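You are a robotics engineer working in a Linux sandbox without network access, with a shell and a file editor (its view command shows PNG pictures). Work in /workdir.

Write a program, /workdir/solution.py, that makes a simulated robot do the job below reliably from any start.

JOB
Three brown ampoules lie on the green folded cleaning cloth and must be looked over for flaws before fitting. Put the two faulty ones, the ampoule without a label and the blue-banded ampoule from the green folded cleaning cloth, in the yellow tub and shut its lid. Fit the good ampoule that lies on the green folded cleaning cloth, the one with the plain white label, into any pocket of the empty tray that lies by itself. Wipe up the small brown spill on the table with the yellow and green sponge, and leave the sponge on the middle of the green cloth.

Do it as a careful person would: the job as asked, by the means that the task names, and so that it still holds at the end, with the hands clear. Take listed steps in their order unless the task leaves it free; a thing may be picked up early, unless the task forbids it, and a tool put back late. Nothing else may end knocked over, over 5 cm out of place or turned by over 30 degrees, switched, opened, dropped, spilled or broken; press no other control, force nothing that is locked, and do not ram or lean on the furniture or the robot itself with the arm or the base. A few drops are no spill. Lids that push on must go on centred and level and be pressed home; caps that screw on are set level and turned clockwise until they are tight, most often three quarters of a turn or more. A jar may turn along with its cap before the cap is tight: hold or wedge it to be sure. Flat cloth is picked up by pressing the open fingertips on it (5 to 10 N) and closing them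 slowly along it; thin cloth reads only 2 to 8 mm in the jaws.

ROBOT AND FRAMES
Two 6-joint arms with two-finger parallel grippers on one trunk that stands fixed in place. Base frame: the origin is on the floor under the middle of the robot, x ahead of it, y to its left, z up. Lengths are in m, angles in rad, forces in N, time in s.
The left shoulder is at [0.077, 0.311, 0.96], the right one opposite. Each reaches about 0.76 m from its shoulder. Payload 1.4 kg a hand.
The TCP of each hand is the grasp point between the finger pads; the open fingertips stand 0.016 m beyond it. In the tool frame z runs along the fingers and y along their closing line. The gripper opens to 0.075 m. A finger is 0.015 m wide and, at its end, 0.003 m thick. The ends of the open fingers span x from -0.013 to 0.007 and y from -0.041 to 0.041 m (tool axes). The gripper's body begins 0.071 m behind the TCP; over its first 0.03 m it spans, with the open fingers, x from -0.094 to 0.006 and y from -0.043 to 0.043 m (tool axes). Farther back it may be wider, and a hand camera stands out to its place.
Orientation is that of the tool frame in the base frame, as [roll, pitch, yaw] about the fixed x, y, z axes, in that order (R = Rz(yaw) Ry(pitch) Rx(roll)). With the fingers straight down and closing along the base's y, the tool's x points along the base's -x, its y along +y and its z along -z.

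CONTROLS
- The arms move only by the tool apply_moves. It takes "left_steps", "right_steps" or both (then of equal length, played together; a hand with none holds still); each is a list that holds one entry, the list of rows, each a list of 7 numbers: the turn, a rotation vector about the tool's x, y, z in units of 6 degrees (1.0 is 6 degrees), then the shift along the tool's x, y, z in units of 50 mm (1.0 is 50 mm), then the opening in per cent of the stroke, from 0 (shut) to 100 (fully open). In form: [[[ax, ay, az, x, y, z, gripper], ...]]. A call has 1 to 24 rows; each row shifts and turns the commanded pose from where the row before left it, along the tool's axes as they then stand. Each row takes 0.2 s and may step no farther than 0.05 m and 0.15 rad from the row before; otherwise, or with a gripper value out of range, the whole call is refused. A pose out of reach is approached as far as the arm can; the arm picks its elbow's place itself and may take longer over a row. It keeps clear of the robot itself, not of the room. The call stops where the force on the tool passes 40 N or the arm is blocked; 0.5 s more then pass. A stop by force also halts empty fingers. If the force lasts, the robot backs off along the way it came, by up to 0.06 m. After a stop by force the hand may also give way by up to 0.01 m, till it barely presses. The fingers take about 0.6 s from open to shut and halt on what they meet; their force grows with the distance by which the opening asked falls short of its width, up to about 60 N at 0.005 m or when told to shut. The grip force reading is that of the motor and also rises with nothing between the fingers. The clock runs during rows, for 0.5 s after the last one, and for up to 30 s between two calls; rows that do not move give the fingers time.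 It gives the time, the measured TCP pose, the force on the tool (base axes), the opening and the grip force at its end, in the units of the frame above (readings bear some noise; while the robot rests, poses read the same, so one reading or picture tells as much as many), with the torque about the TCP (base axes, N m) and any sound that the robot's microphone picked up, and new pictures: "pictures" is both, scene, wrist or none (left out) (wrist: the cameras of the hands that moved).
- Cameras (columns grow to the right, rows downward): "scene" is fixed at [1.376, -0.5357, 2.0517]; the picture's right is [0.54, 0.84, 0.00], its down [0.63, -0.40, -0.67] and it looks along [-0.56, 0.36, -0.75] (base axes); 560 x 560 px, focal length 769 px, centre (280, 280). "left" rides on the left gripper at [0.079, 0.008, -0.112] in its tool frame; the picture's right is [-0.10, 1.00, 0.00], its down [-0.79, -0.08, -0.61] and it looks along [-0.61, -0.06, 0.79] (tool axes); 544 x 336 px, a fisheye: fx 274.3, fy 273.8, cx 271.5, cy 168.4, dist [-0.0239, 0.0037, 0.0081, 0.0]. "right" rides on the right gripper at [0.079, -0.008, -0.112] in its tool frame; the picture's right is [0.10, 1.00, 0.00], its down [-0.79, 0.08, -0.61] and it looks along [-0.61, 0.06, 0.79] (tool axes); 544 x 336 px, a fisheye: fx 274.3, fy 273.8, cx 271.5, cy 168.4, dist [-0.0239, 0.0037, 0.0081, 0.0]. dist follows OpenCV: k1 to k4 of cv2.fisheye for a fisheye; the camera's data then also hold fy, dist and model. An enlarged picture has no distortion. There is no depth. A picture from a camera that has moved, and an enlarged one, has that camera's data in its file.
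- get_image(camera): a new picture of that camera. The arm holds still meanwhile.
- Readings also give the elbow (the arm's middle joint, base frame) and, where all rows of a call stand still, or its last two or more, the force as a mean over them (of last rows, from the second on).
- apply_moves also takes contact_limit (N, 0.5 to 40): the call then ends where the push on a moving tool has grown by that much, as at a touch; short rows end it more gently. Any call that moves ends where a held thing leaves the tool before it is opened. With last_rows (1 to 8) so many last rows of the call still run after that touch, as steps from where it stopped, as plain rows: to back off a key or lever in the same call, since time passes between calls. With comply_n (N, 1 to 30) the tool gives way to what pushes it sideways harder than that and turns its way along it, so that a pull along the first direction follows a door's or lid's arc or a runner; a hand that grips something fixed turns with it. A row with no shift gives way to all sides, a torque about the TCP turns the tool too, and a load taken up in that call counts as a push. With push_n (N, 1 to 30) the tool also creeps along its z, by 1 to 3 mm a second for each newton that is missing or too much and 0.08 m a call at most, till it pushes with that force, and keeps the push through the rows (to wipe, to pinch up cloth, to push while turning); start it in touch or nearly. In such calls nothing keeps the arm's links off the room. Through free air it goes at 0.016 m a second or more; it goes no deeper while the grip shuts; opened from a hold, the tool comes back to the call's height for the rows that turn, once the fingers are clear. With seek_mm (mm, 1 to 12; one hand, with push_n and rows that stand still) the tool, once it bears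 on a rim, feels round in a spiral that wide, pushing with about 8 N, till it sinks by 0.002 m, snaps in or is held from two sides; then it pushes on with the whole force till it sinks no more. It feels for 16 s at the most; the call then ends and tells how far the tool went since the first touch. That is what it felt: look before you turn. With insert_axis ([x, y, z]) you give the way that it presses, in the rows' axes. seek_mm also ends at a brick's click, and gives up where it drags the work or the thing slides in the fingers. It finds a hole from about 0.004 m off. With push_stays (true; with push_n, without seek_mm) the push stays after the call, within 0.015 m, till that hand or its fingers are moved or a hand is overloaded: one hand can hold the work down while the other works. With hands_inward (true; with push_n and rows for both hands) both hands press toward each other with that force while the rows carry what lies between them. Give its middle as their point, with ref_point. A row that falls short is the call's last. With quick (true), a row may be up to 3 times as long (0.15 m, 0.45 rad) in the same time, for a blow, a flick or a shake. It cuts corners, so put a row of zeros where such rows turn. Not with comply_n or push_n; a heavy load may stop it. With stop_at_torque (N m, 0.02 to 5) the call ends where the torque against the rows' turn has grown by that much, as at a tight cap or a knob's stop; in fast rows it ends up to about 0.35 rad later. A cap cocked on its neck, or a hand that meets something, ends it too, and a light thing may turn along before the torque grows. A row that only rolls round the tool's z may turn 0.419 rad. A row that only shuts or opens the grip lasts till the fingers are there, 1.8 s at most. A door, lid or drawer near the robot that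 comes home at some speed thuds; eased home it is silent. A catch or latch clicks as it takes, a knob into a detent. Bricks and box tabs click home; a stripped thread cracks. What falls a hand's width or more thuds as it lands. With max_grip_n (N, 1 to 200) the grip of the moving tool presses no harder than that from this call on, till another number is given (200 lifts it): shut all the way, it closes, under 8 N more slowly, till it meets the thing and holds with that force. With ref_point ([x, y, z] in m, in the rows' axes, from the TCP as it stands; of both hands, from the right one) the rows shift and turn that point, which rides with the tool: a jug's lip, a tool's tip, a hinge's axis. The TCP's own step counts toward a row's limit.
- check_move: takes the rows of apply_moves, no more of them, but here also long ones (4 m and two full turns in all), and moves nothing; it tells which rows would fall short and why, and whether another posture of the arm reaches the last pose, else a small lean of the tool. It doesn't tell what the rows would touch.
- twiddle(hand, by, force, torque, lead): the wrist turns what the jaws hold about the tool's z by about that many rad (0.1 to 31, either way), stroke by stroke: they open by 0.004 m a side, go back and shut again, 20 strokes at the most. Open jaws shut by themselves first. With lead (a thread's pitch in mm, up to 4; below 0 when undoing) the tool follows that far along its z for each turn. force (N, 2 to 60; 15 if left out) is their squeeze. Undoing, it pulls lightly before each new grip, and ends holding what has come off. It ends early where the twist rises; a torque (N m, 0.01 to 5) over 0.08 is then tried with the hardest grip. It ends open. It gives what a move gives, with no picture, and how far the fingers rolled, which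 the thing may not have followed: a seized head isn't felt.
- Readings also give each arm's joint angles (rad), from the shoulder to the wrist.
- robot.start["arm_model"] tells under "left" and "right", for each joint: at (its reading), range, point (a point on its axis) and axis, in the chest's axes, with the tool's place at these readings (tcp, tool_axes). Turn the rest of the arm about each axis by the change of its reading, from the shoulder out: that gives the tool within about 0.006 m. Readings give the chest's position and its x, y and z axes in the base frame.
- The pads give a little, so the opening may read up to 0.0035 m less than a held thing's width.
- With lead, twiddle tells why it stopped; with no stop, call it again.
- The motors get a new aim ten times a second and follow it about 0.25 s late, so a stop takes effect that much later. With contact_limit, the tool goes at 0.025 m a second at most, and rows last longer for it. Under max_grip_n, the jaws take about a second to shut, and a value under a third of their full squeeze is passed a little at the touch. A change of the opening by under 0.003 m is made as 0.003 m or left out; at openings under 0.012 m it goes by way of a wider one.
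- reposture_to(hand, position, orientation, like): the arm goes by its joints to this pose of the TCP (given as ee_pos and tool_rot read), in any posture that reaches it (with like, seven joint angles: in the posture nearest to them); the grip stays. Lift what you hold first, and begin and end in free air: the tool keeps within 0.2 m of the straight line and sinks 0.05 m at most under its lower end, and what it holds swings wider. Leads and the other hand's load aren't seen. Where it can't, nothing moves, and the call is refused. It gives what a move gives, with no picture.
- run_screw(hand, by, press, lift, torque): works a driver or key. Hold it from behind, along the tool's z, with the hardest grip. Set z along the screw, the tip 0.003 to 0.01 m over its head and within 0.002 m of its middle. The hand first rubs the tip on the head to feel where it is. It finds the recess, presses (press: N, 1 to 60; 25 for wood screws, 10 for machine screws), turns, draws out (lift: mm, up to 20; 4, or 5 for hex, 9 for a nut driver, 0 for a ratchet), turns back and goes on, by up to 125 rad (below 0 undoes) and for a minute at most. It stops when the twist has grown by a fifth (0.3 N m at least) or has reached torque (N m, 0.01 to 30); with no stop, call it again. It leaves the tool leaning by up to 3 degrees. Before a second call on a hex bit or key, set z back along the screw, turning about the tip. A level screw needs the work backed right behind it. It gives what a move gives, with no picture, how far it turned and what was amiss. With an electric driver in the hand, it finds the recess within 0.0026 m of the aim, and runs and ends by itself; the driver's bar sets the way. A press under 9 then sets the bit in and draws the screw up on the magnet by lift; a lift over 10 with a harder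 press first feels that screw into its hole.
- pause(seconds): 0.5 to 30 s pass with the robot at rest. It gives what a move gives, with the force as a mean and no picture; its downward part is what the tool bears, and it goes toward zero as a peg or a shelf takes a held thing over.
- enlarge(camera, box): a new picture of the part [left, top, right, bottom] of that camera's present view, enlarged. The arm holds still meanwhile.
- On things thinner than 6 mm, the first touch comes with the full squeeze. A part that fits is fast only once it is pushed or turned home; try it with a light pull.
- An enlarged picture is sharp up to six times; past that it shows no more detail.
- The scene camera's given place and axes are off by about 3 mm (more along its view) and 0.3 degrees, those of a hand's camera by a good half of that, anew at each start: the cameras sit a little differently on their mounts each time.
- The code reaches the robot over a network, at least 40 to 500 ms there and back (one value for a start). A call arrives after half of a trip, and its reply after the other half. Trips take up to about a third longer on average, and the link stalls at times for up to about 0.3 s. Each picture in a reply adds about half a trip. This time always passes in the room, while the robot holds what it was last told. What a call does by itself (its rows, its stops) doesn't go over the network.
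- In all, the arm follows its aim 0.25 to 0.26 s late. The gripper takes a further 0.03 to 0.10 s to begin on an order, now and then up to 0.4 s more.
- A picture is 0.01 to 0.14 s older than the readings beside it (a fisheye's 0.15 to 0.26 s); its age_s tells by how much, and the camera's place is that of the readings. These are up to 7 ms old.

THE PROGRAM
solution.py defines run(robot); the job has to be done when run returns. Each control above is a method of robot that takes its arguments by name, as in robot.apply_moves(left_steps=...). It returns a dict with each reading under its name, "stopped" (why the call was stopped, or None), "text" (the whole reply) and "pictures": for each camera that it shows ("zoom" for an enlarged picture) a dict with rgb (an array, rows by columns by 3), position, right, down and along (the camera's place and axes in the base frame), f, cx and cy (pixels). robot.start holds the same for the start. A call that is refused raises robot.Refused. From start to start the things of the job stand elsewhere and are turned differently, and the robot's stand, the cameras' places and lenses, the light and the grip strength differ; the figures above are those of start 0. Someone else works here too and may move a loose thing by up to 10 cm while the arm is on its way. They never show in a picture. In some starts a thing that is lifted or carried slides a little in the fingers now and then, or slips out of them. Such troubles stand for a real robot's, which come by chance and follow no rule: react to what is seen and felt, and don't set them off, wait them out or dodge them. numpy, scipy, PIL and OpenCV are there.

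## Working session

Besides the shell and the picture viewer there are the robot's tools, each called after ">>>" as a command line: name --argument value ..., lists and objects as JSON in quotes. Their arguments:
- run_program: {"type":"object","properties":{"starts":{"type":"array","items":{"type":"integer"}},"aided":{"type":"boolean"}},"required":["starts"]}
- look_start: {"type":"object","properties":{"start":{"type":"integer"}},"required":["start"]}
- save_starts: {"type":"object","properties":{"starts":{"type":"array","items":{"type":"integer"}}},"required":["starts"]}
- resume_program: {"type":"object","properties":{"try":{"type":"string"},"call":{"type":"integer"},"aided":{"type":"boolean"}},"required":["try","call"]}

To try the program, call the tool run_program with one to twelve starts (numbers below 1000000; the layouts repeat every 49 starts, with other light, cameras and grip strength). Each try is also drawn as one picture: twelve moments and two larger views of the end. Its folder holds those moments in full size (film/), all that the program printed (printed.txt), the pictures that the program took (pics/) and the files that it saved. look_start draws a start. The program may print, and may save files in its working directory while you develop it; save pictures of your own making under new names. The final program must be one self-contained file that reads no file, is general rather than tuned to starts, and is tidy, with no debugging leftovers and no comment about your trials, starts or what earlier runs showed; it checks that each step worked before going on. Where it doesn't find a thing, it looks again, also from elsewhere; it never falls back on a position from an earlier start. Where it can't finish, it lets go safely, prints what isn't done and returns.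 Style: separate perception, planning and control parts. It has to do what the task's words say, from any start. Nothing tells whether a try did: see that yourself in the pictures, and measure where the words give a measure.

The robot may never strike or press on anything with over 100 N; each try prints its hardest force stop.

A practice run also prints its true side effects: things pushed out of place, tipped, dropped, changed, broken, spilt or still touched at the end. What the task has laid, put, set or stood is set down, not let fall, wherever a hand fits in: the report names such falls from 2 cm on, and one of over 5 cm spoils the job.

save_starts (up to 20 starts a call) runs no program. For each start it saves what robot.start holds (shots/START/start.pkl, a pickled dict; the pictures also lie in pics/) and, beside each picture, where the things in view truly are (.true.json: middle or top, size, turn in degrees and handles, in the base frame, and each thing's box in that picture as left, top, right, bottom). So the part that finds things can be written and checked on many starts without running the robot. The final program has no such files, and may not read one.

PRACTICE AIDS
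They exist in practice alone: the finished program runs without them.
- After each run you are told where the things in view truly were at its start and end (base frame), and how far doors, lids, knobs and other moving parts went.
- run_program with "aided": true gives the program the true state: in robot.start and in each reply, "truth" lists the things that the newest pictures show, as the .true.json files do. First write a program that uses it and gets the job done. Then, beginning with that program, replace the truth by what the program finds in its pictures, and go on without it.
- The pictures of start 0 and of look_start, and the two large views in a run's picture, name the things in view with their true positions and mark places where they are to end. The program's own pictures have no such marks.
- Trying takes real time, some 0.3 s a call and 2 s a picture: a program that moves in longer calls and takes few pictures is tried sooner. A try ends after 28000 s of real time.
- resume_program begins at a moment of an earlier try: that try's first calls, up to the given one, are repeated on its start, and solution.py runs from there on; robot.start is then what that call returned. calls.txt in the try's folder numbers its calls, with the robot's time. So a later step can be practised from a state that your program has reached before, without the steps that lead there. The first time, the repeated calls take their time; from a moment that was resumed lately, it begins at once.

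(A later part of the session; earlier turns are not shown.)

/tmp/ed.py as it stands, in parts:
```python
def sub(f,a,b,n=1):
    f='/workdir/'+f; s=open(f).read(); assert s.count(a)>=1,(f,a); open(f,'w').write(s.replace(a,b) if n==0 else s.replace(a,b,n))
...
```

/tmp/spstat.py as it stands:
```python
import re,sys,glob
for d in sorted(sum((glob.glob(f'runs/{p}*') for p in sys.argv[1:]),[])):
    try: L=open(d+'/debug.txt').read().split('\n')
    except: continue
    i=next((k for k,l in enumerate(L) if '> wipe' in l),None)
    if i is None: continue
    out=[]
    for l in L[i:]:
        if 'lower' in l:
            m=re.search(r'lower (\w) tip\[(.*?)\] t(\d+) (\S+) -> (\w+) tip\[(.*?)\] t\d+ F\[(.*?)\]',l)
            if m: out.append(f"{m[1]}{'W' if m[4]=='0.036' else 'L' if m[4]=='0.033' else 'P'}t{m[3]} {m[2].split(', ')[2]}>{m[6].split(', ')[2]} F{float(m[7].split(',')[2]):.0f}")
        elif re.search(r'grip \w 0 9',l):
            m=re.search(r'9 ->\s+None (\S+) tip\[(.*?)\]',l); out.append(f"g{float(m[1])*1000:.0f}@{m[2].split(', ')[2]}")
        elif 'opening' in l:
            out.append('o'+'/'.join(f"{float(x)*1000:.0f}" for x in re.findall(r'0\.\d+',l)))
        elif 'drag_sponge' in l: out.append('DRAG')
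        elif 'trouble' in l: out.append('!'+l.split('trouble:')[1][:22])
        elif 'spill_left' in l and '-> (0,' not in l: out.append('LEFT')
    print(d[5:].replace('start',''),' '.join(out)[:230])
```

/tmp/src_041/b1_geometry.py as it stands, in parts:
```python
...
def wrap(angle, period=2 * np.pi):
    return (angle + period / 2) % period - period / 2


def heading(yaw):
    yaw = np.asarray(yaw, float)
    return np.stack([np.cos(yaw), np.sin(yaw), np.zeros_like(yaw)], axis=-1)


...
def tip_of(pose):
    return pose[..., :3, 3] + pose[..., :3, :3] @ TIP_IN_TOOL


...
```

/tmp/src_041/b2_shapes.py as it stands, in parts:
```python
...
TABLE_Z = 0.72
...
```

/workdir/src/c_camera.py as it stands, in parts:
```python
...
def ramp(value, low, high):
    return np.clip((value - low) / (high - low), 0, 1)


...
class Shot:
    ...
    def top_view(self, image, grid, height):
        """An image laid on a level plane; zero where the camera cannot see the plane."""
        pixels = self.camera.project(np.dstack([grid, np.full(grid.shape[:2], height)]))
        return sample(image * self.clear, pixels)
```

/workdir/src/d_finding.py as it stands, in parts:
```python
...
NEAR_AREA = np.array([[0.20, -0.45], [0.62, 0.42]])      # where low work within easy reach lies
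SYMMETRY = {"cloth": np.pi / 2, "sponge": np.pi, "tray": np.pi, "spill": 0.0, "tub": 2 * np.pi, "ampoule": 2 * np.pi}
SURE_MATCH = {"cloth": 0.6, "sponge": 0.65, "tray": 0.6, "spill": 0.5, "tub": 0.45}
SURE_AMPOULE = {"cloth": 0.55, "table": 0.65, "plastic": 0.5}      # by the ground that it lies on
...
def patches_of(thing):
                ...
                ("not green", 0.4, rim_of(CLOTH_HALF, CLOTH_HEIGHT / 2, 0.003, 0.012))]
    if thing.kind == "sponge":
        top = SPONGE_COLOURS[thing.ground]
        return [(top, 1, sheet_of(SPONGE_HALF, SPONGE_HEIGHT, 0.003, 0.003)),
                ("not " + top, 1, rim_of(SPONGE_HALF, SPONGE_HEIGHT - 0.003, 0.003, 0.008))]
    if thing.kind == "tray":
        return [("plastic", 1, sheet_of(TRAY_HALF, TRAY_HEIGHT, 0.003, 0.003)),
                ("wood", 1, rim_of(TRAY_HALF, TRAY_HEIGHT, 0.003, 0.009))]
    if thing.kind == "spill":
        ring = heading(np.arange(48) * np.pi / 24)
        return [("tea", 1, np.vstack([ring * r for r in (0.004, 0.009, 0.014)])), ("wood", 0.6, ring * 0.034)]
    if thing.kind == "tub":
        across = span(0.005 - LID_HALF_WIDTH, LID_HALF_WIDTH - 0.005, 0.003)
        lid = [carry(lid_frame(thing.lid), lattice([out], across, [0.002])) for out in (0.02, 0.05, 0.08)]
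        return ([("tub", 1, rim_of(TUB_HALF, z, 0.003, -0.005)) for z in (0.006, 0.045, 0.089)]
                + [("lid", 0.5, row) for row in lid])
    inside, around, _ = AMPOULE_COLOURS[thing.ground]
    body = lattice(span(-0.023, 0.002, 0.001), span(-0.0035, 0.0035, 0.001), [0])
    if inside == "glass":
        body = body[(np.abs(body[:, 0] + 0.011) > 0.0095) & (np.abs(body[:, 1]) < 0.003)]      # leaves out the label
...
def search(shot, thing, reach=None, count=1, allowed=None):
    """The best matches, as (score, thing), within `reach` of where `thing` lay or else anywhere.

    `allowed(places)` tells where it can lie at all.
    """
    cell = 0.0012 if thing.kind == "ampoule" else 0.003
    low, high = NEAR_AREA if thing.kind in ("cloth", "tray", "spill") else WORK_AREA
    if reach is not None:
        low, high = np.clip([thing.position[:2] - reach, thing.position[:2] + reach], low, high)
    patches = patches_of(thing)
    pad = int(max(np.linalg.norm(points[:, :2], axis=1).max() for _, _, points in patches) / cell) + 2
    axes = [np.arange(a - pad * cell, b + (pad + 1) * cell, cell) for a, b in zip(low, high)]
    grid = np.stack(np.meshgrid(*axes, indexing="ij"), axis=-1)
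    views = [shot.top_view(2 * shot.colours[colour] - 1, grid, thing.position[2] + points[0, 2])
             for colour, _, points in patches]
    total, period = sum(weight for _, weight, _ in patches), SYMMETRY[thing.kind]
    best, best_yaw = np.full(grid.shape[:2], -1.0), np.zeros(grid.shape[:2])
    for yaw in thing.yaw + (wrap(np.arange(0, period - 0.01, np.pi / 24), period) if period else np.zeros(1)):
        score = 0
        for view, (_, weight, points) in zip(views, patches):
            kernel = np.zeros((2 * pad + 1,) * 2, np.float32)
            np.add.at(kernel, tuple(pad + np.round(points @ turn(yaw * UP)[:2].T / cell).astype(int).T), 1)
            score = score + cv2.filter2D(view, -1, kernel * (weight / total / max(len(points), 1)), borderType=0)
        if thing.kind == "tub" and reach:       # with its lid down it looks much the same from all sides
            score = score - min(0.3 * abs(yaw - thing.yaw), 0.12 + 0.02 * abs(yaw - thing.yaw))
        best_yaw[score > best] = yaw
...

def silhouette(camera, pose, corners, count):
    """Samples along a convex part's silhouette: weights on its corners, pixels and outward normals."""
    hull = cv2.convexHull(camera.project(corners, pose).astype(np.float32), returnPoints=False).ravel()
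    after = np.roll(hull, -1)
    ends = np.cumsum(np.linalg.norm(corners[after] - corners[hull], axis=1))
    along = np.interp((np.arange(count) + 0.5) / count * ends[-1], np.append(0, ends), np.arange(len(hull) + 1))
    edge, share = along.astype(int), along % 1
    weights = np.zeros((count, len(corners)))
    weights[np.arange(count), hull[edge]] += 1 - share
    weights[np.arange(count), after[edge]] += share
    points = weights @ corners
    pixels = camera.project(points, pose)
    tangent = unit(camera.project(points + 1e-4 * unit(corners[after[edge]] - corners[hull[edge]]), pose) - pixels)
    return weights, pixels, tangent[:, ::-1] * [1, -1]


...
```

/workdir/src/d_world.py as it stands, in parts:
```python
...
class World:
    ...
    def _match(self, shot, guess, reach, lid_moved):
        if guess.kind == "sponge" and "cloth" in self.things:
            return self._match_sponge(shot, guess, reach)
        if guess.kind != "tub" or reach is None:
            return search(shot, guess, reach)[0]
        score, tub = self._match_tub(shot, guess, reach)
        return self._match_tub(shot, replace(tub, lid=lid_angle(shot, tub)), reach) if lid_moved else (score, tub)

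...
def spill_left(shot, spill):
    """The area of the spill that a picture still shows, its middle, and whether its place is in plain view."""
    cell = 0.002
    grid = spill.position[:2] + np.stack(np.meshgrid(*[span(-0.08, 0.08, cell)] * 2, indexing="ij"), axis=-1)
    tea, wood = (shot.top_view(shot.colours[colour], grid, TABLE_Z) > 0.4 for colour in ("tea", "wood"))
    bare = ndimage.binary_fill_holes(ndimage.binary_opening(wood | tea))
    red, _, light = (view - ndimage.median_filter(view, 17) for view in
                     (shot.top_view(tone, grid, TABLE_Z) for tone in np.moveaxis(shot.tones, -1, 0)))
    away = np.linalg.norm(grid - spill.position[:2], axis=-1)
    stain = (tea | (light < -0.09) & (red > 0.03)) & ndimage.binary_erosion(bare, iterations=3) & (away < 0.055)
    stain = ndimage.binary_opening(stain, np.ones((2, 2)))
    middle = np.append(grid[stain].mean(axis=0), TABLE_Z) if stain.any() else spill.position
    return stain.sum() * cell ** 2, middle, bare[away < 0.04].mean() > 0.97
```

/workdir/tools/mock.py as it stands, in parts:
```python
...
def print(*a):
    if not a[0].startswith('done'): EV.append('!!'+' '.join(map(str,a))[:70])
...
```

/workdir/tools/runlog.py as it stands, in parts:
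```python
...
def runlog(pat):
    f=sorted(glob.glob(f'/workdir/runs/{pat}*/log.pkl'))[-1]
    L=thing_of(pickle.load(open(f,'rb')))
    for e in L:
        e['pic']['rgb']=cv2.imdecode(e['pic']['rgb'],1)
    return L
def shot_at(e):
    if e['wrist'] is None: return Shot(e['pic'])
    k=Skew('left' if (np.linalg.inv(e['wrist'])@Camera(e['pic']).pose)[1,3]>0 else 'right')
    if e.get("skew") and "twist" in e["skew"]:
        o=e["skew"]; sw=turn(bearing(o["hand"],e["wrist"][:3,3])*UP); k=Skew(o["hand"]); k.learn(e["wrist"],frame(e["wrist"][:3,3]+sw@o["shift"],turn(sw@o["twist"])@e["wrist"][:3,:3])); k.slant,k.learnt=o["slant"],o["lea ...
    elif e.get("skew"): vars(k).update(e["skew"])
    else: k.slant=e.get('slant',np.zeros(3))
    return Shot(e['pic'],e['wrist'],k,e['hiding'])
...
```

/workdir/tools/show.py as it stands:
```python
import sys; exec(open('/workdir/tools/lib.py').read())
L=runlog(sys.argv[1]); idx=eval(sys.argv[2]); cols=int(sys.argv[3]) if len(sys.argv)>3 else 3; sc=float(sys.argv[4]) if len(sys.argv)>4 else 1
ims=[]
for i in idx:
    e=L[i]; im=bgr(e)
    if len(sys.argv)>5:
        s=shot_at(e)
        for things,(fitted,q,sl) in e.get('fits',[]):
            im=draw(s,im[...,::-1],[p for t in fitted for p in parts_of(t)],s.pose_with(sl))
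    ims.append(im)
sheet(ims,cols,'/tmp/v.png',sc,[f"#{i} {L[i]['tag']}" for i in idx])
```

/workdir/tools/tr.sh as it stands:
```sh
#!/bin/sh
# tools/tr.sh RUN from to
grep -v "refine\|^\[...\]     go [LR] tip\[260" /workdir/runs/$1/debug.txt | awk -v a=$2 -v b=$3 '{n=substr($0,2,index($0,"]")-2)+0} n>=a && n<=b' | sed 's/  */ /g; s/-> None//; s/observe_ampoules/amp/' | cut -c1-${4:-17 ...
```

```bash
cd /workdir && cp -r src /tmp/src_042 && cat > /tmp/e.py <<'E'
exec(open('/tmp/ed.py').read())
f='src/d_finding.py'
sub(f,'''"tray": np.pi, "spill": 0.0, "tub"''','''"tray": np.pi, "tub"''')
sub(f,'''"spill": 0.5, "tub": 0.45}''','''"spill": 0.55, "tub": 0.45}''')
sub(f,'''    if thing.kind == "spill":
        ring = heading(np.arange(48) * np.pi / 24)
        return [("tea", 1, np.vstack([ring * r for r in (0.004, 0.009, 0.014)])), ("wood", 0.6, ring * 0.034)]
''','')
sub(f,'''in ("cloth", "tray", "spill") else''','''in ("cloth", "tray") else''')
sub(f,'''thing.yaw + (wrap(np.arange(0, period - 0.01, np.pi / 24), period) if period else np.zeros(1)):''','''thing.yaw + wrap(np.arange(0, period - 0.01, np.pi / 24), period):''')
sub(f,'''def silhouette(camera''','''def stains_on(shot, grid, cell):
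    """How much each place of a grid on the table looks like tea that is darker than the wood around it."""
    wood, tea, light = (shot.top_view(image, grid, TABLE_Z)
                        for image in (shot.colours["wood"], shot.colours["tea"], shot.tones[..., 2]))
    total, weight = (cv2.GaussianBlur(wood * (1 - tea) * value, (0, 0), 0.02 / cell) for value in (light, 1))
    return tea * ramp(total / (weight + 1e-4) - light, 0.12, 0.22)


def search_spill(shot, spill, reach=None):
    """The best match, as (score, thing), for a round stain with bare wood all around it."""
    cell = 0.003
    grid = np.stack(np.meshgrid(*(np.arange(a - 0.04, b + 0.04, cell) for a, b in NEAR_AREA.T), indexing="ij"), axis=-1)
    stain = stains_on(shot, grid, cell)
    clean = shot.top_view(shot.colours["wood"], grid, TABLE_Z) * (1 - stain)
    radius = cell * np.hypot(*np.mgrid[-13:14, -13:14])
    inside, around = (cv2.filter2D(view, -1, mask / mask.sum(), borderType=0)
                      for view, mask in ((stain, radius < 0.014), (clean, np.abs(radius - 0.034) < 0.003)))
    score = inside - 1.5 * (1 - around)
    if reach is not None:
        score[np.linalg.norm(grid - spill.position[:2], axis=-1) > reach] = -1
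    return score.max(), replace(spill, position=np.append(grid[score > score.max() - 0.01][0], TABLE_Z))


def silhouette(camera''')
f='src/d_world.py'
sub(f,'''        if guess.kind == "sponge" and "cloth" in self.things:
''','''        if guess.kind == "spill":
            return search_spill(shot, guess, reach)
        if guess.kind == "sponge" and "cloth" in self.things:
''')
sub(f,'''    stain = (tea | (light < -0.09) & (red > 0.03)) & ndimage.binary_erosion(bare, iterations=3) & (away < 0.055)
    stain = ndimage.binary_opening(stain, np.ones((2, 2)))
''','''    stain = (stains_on(shot, grid, cell) > 0.4) | (light < -0.09) & (red > 0.03)
    stain = ndimage.binary_opening(stain & ndimage.binary_erosion(bare, iterations=3) & (away < 0.055), np.ones((2, 2)))
''')
E
python3 /tmp/e.py
python3 - <<'E'
exec(open('/tmp/ed.py').read())
sub('/workdir/src/d_finding.py','''    return score.max(), replace(spill, position=np.append(grid[score > score.max() - 0.01][0], TABLE_Z))
''','''    labels, _ = ndimage.label(score > score.max() - 0.1)
    middle = grid[labels == labels.flat[score.argmax()]].mean(axis=0)
    return score.max(), replace(spill, position=np.append(middle, TABLE_Z))
''')
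E
awk 'length>120' src/*.py
cat > /tmp/sp6.py <<'E'
exec(open('/workdir/tools/lib.py').read())
import os,re
old={}
exec(''.join(open(f).read() for f in sorted(glob.glob('/tmp/src_042/*.py'))),old)
S=pickle.load(open('/tmp/spills.pkl','rb'))
n_left=0; D=[]
for d in sorted(glob.glob('runs/*_start*')):
    if not os.path.exists(d+'/log.pkl') or int(d[5:8])<20: continue
    t=open(d+'/debug.txt').read()
    close=[int(m.group(1)) for m in re.finditer(r'> inspect [LR] spill.*?sight #(\d+)',t.split('spill_left')[0],re.S)]
    try: L=runlog(d[5:]+'/../'+d[5:])
    except Exception as ex: continue
    for i,e in enumerate(L):
        for u in e.get('uses',[]):
            if u[0]=='spill_left':
                s=shot_at(e); a=spill_left(s,u[1][0]); b=old['spill_left'](s,u[1][0]); n_left+=1
                if a[0]>0 or b[0]>0: print(d[5:],i,'new',round(a[0]*1e6),'old',round(b[0]*1e6),a[2])
            if u[0]=='sight' and i in close and 'spill' in u[1][1]:
                s=shot_at(e); g=u[1][1]['spill']
                a=search_spill(s,g,0.12); b=old['search'](s,g,0.12)[0]
                D.append((a[0],np.linalg.norm(a[1].position-b[1].position)))
                if a[0]<0.7 or D[-1][1]>0.008: print('close',d[5:],i,round(a[0],2),round(b[0],2),a[1].position,b[1].position)
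print(n_left,len(D),np.percentile(D,[0,10,50,90,100],axis=0))
E
time python3 /tmp/sp6.py
```

```text
close 023_start172 38 0.28 0.66 [ 0.433 -0.151  0.72 ] [ 0.4437 -0.1599  0.72  ]
close 029_start346211 37 0.9 0.97 [ 0.334 -0.157  0.72 ] [ 0.3423 -0.1607  0.72  ]
close 029_start495143 37 0.85 0.96 [ 0.325 -0.157  0.72 ] [ 0.3344 -0.1582  0.72  ]
close 029_start644034 37 0.86 0.96 [ 0.319 -0.157  0.72 ] [ 0.3292 -0.1632  0.72  ]
033_start1003 58 new 188 old 188 True
close 033_start1005 56 0.7 0.88 [ 0.427 -0.148  0.72 ] [ 0.4264 -0.1455  0.72  ]
037_start14703 44 new 1856 old 1856 True
close 037_start68432 61 0.9 0.97 [ 0.379 -0.199  0.72 ] [ 0.386  -0.2033  0.72  ]
042_start147018 38 new 56 old 56 True
close 042_start196030 42 0.0 0.52 [0.526 0.416 0.72 ] [0.558  0.3732 0.72  ]
042_start196030 45 new 88 old 180 True
042_start196030 52 new 136 old 1944 True
042_start196030 53 new 0 old 24 True
042_start196030 81 new 0 old 1116 True
042_start196030 82 new 0 old 1176 True
042_start196030 83 new 0 old 1152 True
042_start196030 84 new 0 old 1256 True
97 96 [[0.     0.0004]
 [0.8252 0.0015]
 [0.8925 0.0034]
 [0.9987 0.0063]
 [1.     0.0535]]Traceback (most recent call last):
  File "<stdin>", line 2, in <module>
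  File "<string>", line 3, in sub
FileNotFoundError: [Errno 2] No such file or directory: '/workdir//workdir/src/d_finding.py'

real	0m52.951s
user	0m48.593s
sys	0m1.273s
```

```bash
cd /workdir && tools/tr.sh 042_start196041 0 130 170 | grep -v "go [LR]" | sed -n '18,75p'
```

```text
[ 21] sight #9 -> {tray[394, -4, 720] y3} 
[ 21] sight #5 -> {tray[397, -24, 720] y0} 
[ 21] learn  left[ 20. -56. 86. -68. -14. -12.]
[ 21] learn  right[-24. 66. -97. 138. -6. 11.]
[ 21] sight #5 -> {cloth[456, 181, 720] y0} 
[ 21] sight #5 -> {tub[605, -73, 720] y146 lid118} 
[ 21] sight #5 -> {tray[397, -23, 720] y0} 
[ 21] sight #5 -> {sponge[623, -282, 720] y-72} 
[ 21] > inspect R tub
[ 24] sight #10 -> {tub[609, -83, 720] y147 lid122} 
[ 24] PRINT done: find the things
[ 24] > discard bare
[ 24] > find_ampoule bare
[ 28] sight #11 -> {cloth[436, 178, 720] y0, tray[389, -23, 720] y0} 
[ 29] amp #12 bare -> True {ampoule[445, 181, 745] y0, ampoule[445, 124, 745] y1, ampoule[445, 232, 745] y0}
[ 29] > pick L bare
[ 30] grip L 0.032  0.032 tip[429, 188, 820] t7
[ 33] amp #13 bare -> True {ampoule[445, 181, 745] y0, ampoule[445, 124, 745] y1, ampoule[441, 230, 745] y0}
[ 42] lower L tip[432, 230, 754] t6 0.033 -> True tip[432, 229, 743] t6 F[2.9, -0.9, 5.9]
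[ 43] grip L 0 15  0.0097 tip[433, 231, 743] t6
[ 44] > lay_aside L
[ 48] > lay L Plan(16.7)
[ 55] lower L tip[352, -124, 731] t6 0.033 -> True tip[354, -126, 728] t6 F[0.3, -1.2, 4.2]
[ 57] grip L 0.032  0.0316 tip[352, -123, 728] t6
[ 58] > find_ampoule bare
[ 63] sight #16 -> {spill[398, -189, 720] y0} 
[ 64] amp #17 bare -> True {ampoule[445, 181, 745] y0, ampoule[445, 124, 745] y1, ampoule[349, -102, 725] y29}
[ 64] > pick R bare
[ 65] grip R 0.021  0.0207 tip[337, -137, 815] t6
[ 68] sight #18 -> {spill[395, -189, 720] y0} 
[ 69] amp #19 bare -> True {ampoule[445, 181, 745] y0, ampoule[445, 124, 745] y1, ampoule[348, -102, 725] y29}
[ 79] lower R tip[340, -106, 733] t6 0.033 -> True tip[340, -107, 718] t6 F[1.2, 0.2, 9.1]
[ 81] grip R 0 15  0.0094 tip[339, -107, 719] t5
[ 85] tub_is_below R -> True 
[ 89] grip R 0.019  0.0191 tip[601, -76, 790] t40
[ 91] PRINT done: put the ampoule without a label in the tub
[ 91] > discard blue
[ 91] > find_ampoule blue
[ 95] sight #21 -> {cloth[438, 176, 720] y0, tray[389, -23, 720] y0} 
[ 96] amp #22 blue -> True {ampoule[443, 125, 745] y0, ampoule[443, 180, 745] y-1}
[ 96] > pick R blue
[ 98] grip R 0.032  0.0324 tip[244, -466, 1004] t1
[102] amp #23 blue -> True {ampoule[443, 125, 745] y0, ampoule[443, 175, 745] y1}
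[106] lower R tip[434, 175, 754] t31 0.033 -> True tip[436, 177, 754] t32 F[3.9, 6.0, 0.1]
[107] grip R 0 15  0.0 tip[435, 176, 749] t31
[108] grip R 0.032  0.032 tip[435, 176, 749] t31
[110] PRINT trouble: the grip missed the ampoule
[110] > recover 
[111] > discard blue
[111] > find_ampoule blue
[116] sight #24 -> {cloth[437, 178, 720] y0, tray[390, -22, 720] y0} 
[117] amp #25 blue -> True {ampoule[443, 125, 745] y-1, ampoule[443, 181, 745] y-0}
[117] > pick R blue
[119] grip R 0.032  0.032 tip[248, -469, 999] t1
[123] amp #26 blue -> True {ampoule[443, 125, 745] y-1, ampoule[444, 175, 745] y1}
```

```bash
cd /workdir && python3 - <<'E'
exec(open('/tmp/ed.py').read())
sub('src/d_finding.py','''    return score.max(), replace(spill, position=np.append(grid[score > score.max() - 0.01][0], TABLE_Z))
''','''    labels, _ = ndimage.label(score > score.max() - 0.1)
    middle = grid[labels == labels.flat[score.argmax()]].mean(axis=0)
    return score.max(), replace(spill, position=np.append(middle, TABLE_Z))
''')
E
python3 /tmp/sp6.py | grep -v "new"; cat src/f_control.py; sed -n '/^ *10[1-8]\b/p' runs/042_start196041/calls.txt | cut -c1-260
```

```text
close 023_start172 38 0.28 0.66 [ 0.4356 -0.1559  0.72  ] [ 0.4437 -0.1599  0.72  ]
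close 033_start1005 56 0.7 0.88 [ 0.4282 -0.1468  0.72  ] [ 0.4264 -0.1455  0.72  ]
close 042_start196030 42 0.0 0.52 [0.5386 0.3903 0.72  ] [0.558  0.3732 0.72  ]
97 96 [[0.     0.0003]
 [0.8252 0.0012]
 [0.8925 0.0028]
 [0.9987 0.0049]
 [1.     0.0259]]


# =============================================================================
# Control: moving the arms and taking pictures
# =============================================================================

JOINT_FRICTION = np.array([0.003, 0.013, 0.010, 0.006, 0.005, 0.005])      # rad of command lost to friction
GRIP_WIDTHS = {"ampoule": (0.007, 0.0125), "sponge": (0.027, 0.068)}       # what the jaws read on a square grip


class Trouble(Exception):
    """A step did not go as planned."""


class Slipped(Trouble):
    """The load has left the fingers."""


class Link:
    """The connection to the robot, with its newest reading and the sounds that it has heard."""

    def __init__(self, robot):
        self.robot, self.reading, self.sounds, self.at_rest = robot, dict(robot.start), "", True

    def call(self, name, **arguments):
        try:
            reply = getattr(self.robot, name)(**arguments)
        except self.robot.Refused as refusal:
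            raise Trouble(f"the robot refused a call ({refusal})") from refusal
        self.at_rest = name != "apply_moves"
        if "left_ee_pos" in reply:
            self.reading = reply
        self.sounds += " ".join(line for line in reply["text"].splitlines() if "heard" in line)
        return reply

    def scene(self):
        return Shot(self.call("get_image", camera="scene")["pictures"]["scene"])


class Arm:
    """One arm. It takes and gives true poses, which are its readings corrected by its `skew`."""

    def __init__(self, link, hand):
        self.link, self.hand, self.skew = link, hand, Skew(hand)
        self.aim, self.aim_known = self.reading, True       # the robot's commanded pose, tracked row by row
        self.width = self.opening                           # the commanded opening
        self.load = None                                    # (name, kind, pose in the tool's axes)
        self.fisheye = Camera(link.reading["pictures"][hand])
        self.mount = np.linalg.inv(self.reading) @ self.fisheye.pose

    @property
    def reading(self):
        position, angles = (self.link.reading[self.hand + key] for key in ("_ee_pos", "_tool_rot"))
        return frame(position, Rotation.from_euler("xyz", angles).as_matrix())

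    @property
    def pose(self):
        return self.skew.true_pose(self.reading)

    @property
    def opening(self):
        return self.link.reading[self.hand + "_opening"]

    @property
    def hull(self):
        return hull_of(max(self.opening, 0.0), *(self.load[1:] if self.load else ()))

    def holds_anything(self):
        return self.opening > 0.002

    def holds_well(self, kind):
        """Whether the jaws stand as wide as a square grip on this kind of thing leaves them."""
        low, high = GRIP_WIDTHS[kind]
        return low < self.opening < high

    def _send(self, aims, **options):
        """Play commanded poses as rows. Returns whether all of them were within reach."""
        percent = float(np.clip(100 * self.width / STROKE, 0, 100))
        for first in range(0, len(aims), 24):
            chain = np.array([self.aim, *aims[first:first + 24]])
            steps = np.linalg.inv(chain[:-1]) @ chain[1:]
            turns, shifts = np.degrees(turn_of(steps[:, :3, :3])) / 6, steps[:, :3, 3] / 0.05
            rows = np.column_stack([turns, shifts, [percent] * len(steps)])
            reply = self.link.call("apply_moves", **{self.hand + "_steps": [rows.tolist()]}, **options)
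            short = any("out of reach" in key for key in reply)
            self.aim = self.reading if reply["stopped"] or short else chain[-1]
            self.aim_known &= not (reply["stopped"] or short)
            if self.load and ("left the tool" in (reply["stopped"] or "") or not self.holds_anything()):
                raise Slipped(f"the {self.load[1]} slipped from the fingers")
            if reply["stopped"]:
                raise Trouble(f"the {self.hand} arm was stopped ({reply['stopped']})")
            if short:
                return False
        return True

    def follow(self, poses):
        """Lead the tool through poses, aiming each joint beyond them by what friction will take."""
        start = now = solve_arm(self.hand, self.reading)
        slack = solve_arm(self.hand, self.aim) - now
        limit = np.clip(np.abs(slack), JOINT_FRICTION, 1.8 * JOINT_FRICTION)
        low, high = np.where(slack < 0, -limit, -JOINT_FRICTION), np.where(slack > 0, limit, JOINT_FRICTION)
        aims = [self.aim]
        for joints in self.skew.joints(np.asarray(poses)):
            slack, now = np.clip(slack + 8 * (joints - now), low, high), joints
            aims.extend(line_between(aims[-1], arm_links(self.hand, joints + slack)[3], 0.04, 0.14))
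        known = self.aim_known
        reached = self._send(aims[1:])
        if reached and not known and np.abs(now - start).max() > 0.1:
            self.aim, self.aim_known = arm_links(self.hand, solve_arm(self.hand, self.reading) + slack)[3], True
        return reached

    def move(self, goal, step=0.015):
        return self.follow(line_between(self.pose, goal, step))

    def creep(self, goal):
        """Move straight to a pose in short calls, in which friction cannot lead the tool far astray."""
        for pose in line_between(self.pose, goal, 0.007):
            self.follow([pose])

    def settle(self, goal, tolerance=0.0015, tries=3):
        """Move straight to a pose and correct until the fingertips read within the tolerance."""
        for _ in range(tries):
            if np.linalg.norm(tip_of(self.pose) - tip_of(goal)) < tolerance and gap_between(self.pose, goal)[1] < 0.03:
                break
            self.move(goal, 0.01)

    def lower(self, start, depth, lag=0.004, step=0.003, until=lambda: False):
        """Feel down from a pose until the tool trails by `lag`. Returns whether it met something."""
        for drop in span(step, depth, step):
            goal = shifted(start, -drop * UP)
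            self.follow([goal])
            if until() or (tip_of(self.pose) - tip_of(goal))[2] > lag:
                return True
        return False

    def ease(self, height=0.0):
        """Take the push off what the tool has met, and bring the fingertips up to `height` if they are lower."""
        self.move(shifted(self.pose, (max(height - tip_of(self.pose)[2], 0) + 0.0005) * UP), 0.003)

    def grip(self, width, force=None):
        """Set the jaws, waiting until they are there."""
        self.width = width
        self._send([self.aim], **({} if force is None else {"max_grip_n": force}))

    def release(self, width):
        self.load = None
        self.grip(width)

    def look(self, point=None, radius=None, masked=True):
        """A picture from the hand's camera: the whole of it, or enlarged to show `radius` around a point."""
        if not self.link.at_rest:
            self.link.call("pause", seconds=0.5)
        if point is None:
            picture = self.link.call("get_image", camera=self.hand)["pictures"][self.hand]
        else:
            lens, size = self.pose @ self.mount, self.fisheye.size
            half = min(self.fisheye.focal[0] * np.arctan(radius / np.linalg.norm(point - lens[:3, 3])), size[1] / 2 - 1)
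            centre = np.clip(self.fisheye.project(point, lens), half, size - half - 1)
            box = [int(edge) for edge in (*(centre - half), *(centre + half))]
            picture = self.link.call("enlarge", camera=self.hand, box=box)["pictures"]["zoom"]
        own = [finger_points(side, self.opening, 0.02) for side in (1, -1)] + [palm_points(0.02)]
        if self.load:
            own.append(carry(self.load[2], 1.1 * skin_of(self.load[1])))
        return Shot(picture, self.reading, self.skew, [carry(self.reading, points) for points in own] if masked else ())
101 170.4 s pause
102 170.7 s enlarge
103 172.5 s apply_moves
104 173.4 s apply_moves
105 174.4 s apply_moves
106 175.3 s apply_moves
107 177.9 s apply_moves
108 179.0 s apply_moves
```

```bash
cd /workdir && python3 tools/show.py 023_start172 "[38]" 1 1.5 && cp /tmp/v.png /tmp/v1.png && python3 tools/show.py 042_start147018 "[38]" 1 1 && python3 -c "
import cv2,numpy as np
a,b=cv2.imread('/tmp/v1.png'),cv2.imread('/tmp/v.png'); h=max(a.shape[0],b.shape[0])
p=lambda x:np.pad(x,((0,h-x.shape[0]),(0,0),(0,0)))
cv2.imwrite('/tmp/v.png',np.hstack([p(a),p(b)])[:560])"
```

```text
(no output)
```

View /tmp/v.png

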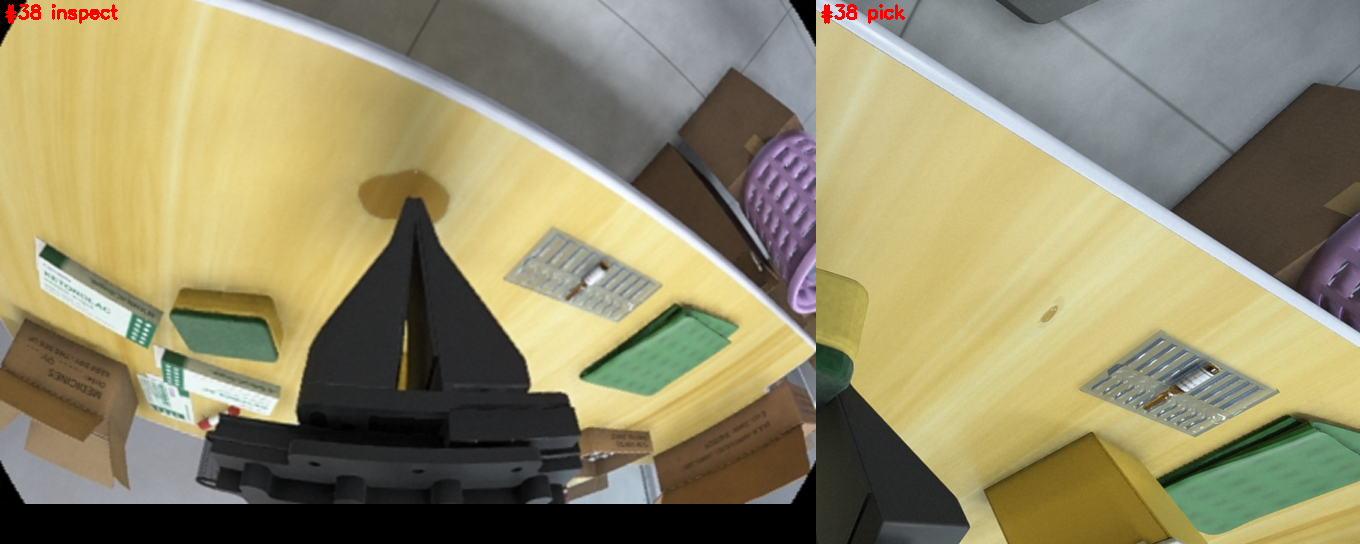

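```bash
cd /workdir && cat > /tmp/lo.py <<'E'
import re,glob,numpy as np,collections
R=collections.defaultdict(list)
for f in sorted(glob.glob('runs/*/debug.txt')):
    if int(f[5:8])<29: continue
    ctx=''
    lines=open(f).read().split('\n')
    for k,l in enumerate(lines):
        m=re.search(r'> (pick|lay|wipe|push_lid|drag_sponge) ?([LR] \w+)?',l)
        if m: ctx=m.group(1)+(' sponge' if 'sponge' in l else '')
        m=re.search(r'lower ([LR]) tip\[(\S+), (\S+), (\d+)\] t(\d+) (\S+).*-> (\w+) tip\[(\S+), (\S+), (\d+)\]',l)
        if m:
            key=ctx+' '+m.group(6)+(' cloth' if int(m.group(4))>748 else '')
            R[key].append((int(m.group(4))-int(m.group(10)),f[5:-10],l[:6],m.group(5),m.group(7)))
for k,v in R.items():
    a=np.array([x[0] for x in v]); print(k,len(v),np.percentile(a,[0,2,10,50,90,100]), [x for x in sorted(v)[:4] if x[0]<5 and 'lid' not in k])
E
python3 /tmp/lo.py
```

```text
pick 0.033 cloth 186 [ 0.   7.7 10.5 14.  17.  20. ] [(0, '042_start196041', '[106] ', '31', 'True'), (2, '037_start81863', '[ 71] ', '24', 'True'), (4, '037_start41566', '[ 74] ', '24', 'True')]
lay 0.033 7 [-2.  -1.4  1.   9.  11.8 13. ] [(-2, '042_start196030', '[444] ', '18', 'True'), (3, '042_start196041', '[ 55] ', '6', 'True')]
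pick 0.033 12 [-8.   -5.14  5.1   9.   11.9  15.  ] [(-8, '033_start1001', '[176] ', '6', 'True')]
pick sponge 0.03 66 [ 3.   4.3  6.5 10.  14.  16. ] [(3, '041_start95292', '[289] ', '36', 'True'), (4, '029_start147656', '[215] ', '36', 'True')]
pick sponge 0.036 64 [-6.  -1.4 12.3 19.  22.  24. ] [(-6, '042_start196030', '[325] ', '24', 'True'), (-4, '042_start196030', '[255] ', '18', 'True')]
lay 0.033 cloth 61 [-10.  -9.  -3.   7.  14.  18.] [(-10, '033_start1006', '[583] ', '36', 'True'), (-9, '033_start1004', '[255] ', '36', 'True'), (-9, '033_start1005', '[295] ', '46', 'True'), (-4, '037_start68432', '[267] ', '30', 'True')]
push_lid 0.036 cloth 33 [ 2.    2.64  4.    7.    9.   18.  ] []
drag_sponge sponge 0.03 cloth 4 [ 7.    7.06  7.3  10.5  13.7  14.  ] []
pick sponge 0.03 cloth 6 [ 4.   4.3  5.5  9.  13.5 15. ] [(4, '042_start196030', '[620] ', '18', 'True')]
 0.03 cloth 1 [15. 15. 15. 15. 15. 15.] []
wipe 0.036 3 [ 1.    1.24  2.2   7.   18.2  21.  ] [(1, '033_start1004', '[241] ', '36', 'True')]
```

```bash
cd /workdir && for r in "037_start81863 71" "037_start41566 74" "041_start95292 289" "029_start147656 215"; do set -- $r; echo $1; grep -A2 "^\[ *$2\] *lower" runs/$1/debug.txt | cut -c1-150; done; cat > /tmp/lo2.py <<'E'
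import re,glob,numpy as np
rows=[]
for f in sorted(glob.glob('runs/*/debug.txt')):
    if int(f[5:8])<29: continue
    t=open(f).read()
    for m in re.finditer(r'lower ([LR]) tip\[\S+ \S+ (75\d)\] t(\d+) 0.033 -> \w+ tip\[\S+ \S+ (\d+)\] t\d+ F\[(.*?)\]\n.*?grip [LR] 0 15 +(?:-> None )?(\S+) tip\[\S+ \S+ (\d+)\]',t):
        rows.append((int(m.group(3)),int(m.group(4)),int(m.group(7)),float(m.group(6)),float(m.group(5).split(',')[2])))
A=np.array(rows); print(len(A))
for lo,hi in((0,10),(10,20),(20,27),(27,60)):
    B=A[(A[:,0]>=lo)&(A[:,0]<hi)]
    if len(B): print(lo,hi,len(B),'z stop',np.percentile(B[:,1],[0,10,50,90,100]),'z grip',np.percentile(B[:,2],[0,10,50,90,100]),'open',np.percentile(B[:,3],[0,10,50,100]),'Fz',np.percentile(B[:,4],[0,10,50,100]))
E
python3 /tmp/lo2.py
```

```text
037_start81863
[ 71]     lower R tip[400, 120, 754] t24 0.033 -> True tip[399, 121, 752] t24 F[1.7, 3.0, 5.6]
[ 72]     grip R 0 15 -> None 0.0095 tip[400, 123, 752] t24
[ 74]     go R tip[543, -151, 839] t20 -> None [0.0, -0.8, 0.4]
037_start41566
[ 74]     lower R tip[400, 119, 754] t24 0.033 -> True tip[399, 119, 750] t24 F[-5.4, -8.5, 3.3]
[ 75]     grip R 0 15 -> None 0.0095 tip[403, 124, 751] t25
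[ 77]     go R tip[484, -167, 844] t10 -> None [-1.2, -1.2, -1.5]
041_start95292
[289]     lower R tip[458, -307, 731] t36 0.03 -> True tip[461, -308, 728] t36 F[-3.3, 0.0, 6.5]
[291]     grip R 0 9 -> None 0.0475 tip[456, -307, 730] t36
[292]    opening (0.022, 0.044)
029_start147656
[215]     lower R tip[540, -259, 731] t36 0.03 -> True tip[541, -258, 727] t37 F[1.7, -1.7, 5.0]
[217]     grip R 0 9 -> None 0.0493 tip[537, -257, 729] t36
[218]    opening (0.021, 0.046)
186
0 10 175 z stop [734. 737. 740. 743. 747.] z grip [734. 737. 740. 743. 747.] open [0.0091 0.0093 0.0095 0.0103] Fz [ 0.5   4.74  6.6  11.2 ]
10 20 6 z stop [738.  738.5 741.  743.5 744. ] z grip [739. 739. 741. 743. 743.] open [0.0092 0.0093 0.0096 0.0097] Fz [5.3  5.45 6.55 7.7 ]
20 27 2 z stop [750.  750.2 751.  751.8 752. ] z grip [751.  751.1 751.5 751.9 752. ] open [0.0095 0.0095 0.0095 0.0095] Fz [3.3  3.53 4.45 5.6 ]
27 60 3 z stop [740.  741.  745.  752.2 754. ] z grip [738.  739.2 744.  748.  749. ] open [0.      0.00188 0.0094  0.0095 ] Fz [0.1  0.66 2.9  3.3 ]
```

```bash
cd /workdir && python3 - <<'E'
exec(open('/tmp/ed.py').read())
sub('src/f_control.py','''            if until() or (tip_of(self.pose) - tip_of(goal))[2] > lag:
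''','''            sticking = step * (drop < 2.5 * step)           # friction may hold the arm back at first
            if until() or (tip_of(self.pose) - tip_of(goal))[2] > lag + sticking:
''')
E
tools/tr.sh 042_start147029 140 400 170 | grep -v "go [LR]" | tail -32; python3 /tmp/spstat.py 042
```

```text
[152] PRINT done: fit the good ampoule into the tray
[152] > wipe 
[152] > inspect L cloth
[155] sight #35 -> {cloth[389, 173, 720] y0, tray[348, -28, 720] y2} 
[155] > inspect R sponge
[159] sight #36 -> {tub[471, -112, 720] y-144 lid-0, sponge[447, -370, 720] y-73} 
[159] > inspect R spill
[162] sight #37 -> {spill[328, -206, 720] y0, tray[324, -33, 720] y2, sponge[458, -362, 720] y-73} 
[162] > pick R sponge
[163] grip R 0.075  0.0745 tip[306, -223, 815] t7
[166] sight #38 -> {sponge[445, -372, 720] y-74} 
[169] sight #39 -> {sponge[442, -371, 720] y-74} 
[169] sponge_shift R -> [-2.8, 1.5, 0.0] 
[191] lower R tip[442, -371, 731] t30 0.03 -> True tip[438, -372, 724] t30 F[2.3, 2.8, 10.3]
[193] grip R 0 9  0.0467 tip[439, -371, 732] t30
[205] lower R tip[383, -232, 739] t30 0.036 -> True tip[385, -232, 722] t30 F[-0.7, -0.6, 9.7]
[206] opening (0.021, 0.038)
[207] opening (0.021, 0.035)
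[212] spill_left #40 -> (0, [327.6, -206.0, 720.0], True) 
[212] PRINT done: wipe up the spill
[212] > rest_sponge 
[213] sight #41 -> {cloth[402, 171, 720] y0} 
[213] sight #41 -> {tub[490, -96, 720] y-147 lid-1} 
[213] sight #41 -> {tray[337, -18, 720] y-1} 
[213] > lay R Plan(0.0)
[219] lower R tip[389, 173, 757] t30 0.033 -> True tip[392, 176, 760] t31 F[-6.9, -9.9, 5.6]
[221] grip R 0.075  0.0748 tip[390, 173, 756] t30
[222] > inspect L sponge
[227] sight #42 -> {cloth[392, 177, 720] y0, tray[346, -28, 720] y2, sponge[384, 191, 740] y62} 
[227] PRINT done: leave the sponge on the middle of the cloth
[228] PRINT done: clear the hands
[228] cpu 29.541529486 wall 928.4041607379913
042_147011 RPt37 733>727 F4 g45@734 RWt36 741>728 F6 RLt46 765>758 F4
042_147018 RPt37 733>724 F5 g47@731 o22/44 RWt36 741>727 F7 LEFT RWt36 741>725 F9 RLt46 766>762 F2
042_147029 RPt30 731>724 F10 g47@732 RWt30 739>722 F10 o21/38 o21/35 RLt30 757>760 F6
042_196005 RPt30 731>721 F7 g52@725 o21/49 RWt30 739>720 F15 o21/43 o21/40 RLt30 757>752 F2
042_196016 RPt30 731>717 F3 g47@728 RWt30 739>717 F12 o21/40 o21/35 RLt30 757>753 F0
042_196025 RPt36 732>723 F6 g47@733 o21/44 RWt36 740>719 F10 RLt46 763>754 F1
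042_196030 RPt6 731>718 F8 g51@726 RLt6 737>728 F4 LPt18 731>720 F3 g50@730 o47/75 LWt18 739>743 F4 LEFT ! the spill is out of r LLt18 737>726 F5 LPt24 731>722 F6 g50@730 LWt24 739>745 F5 LEFT LWt24 739>720 F4 LEFT ! the spill is out of r LL
042_196031 RPt30 732>722 F4 g48@726 RWt30 740>724 F10 RLt30 758>750 F3
042_196038 RPt30 732>724 F8 g50@728 o21/47 RWt30 740>718 F11 RLt30 758>751 F4
042_196041 RPt30 731>717 F3 g51@724 RWt30 739>719 F14 o21/44 o21/38 RLt30 757>739 F4
042_196044 DRAG RPt45 764>757 F4 RPt36 732>723 F4 g48@732 RWt36 740>723 F7 RLt41 762>751 F5
042_95292 RPt36 731>726 F8 g50@731 o21/47 RWt36 739>727 F10 RLt41 760>761 F3
```

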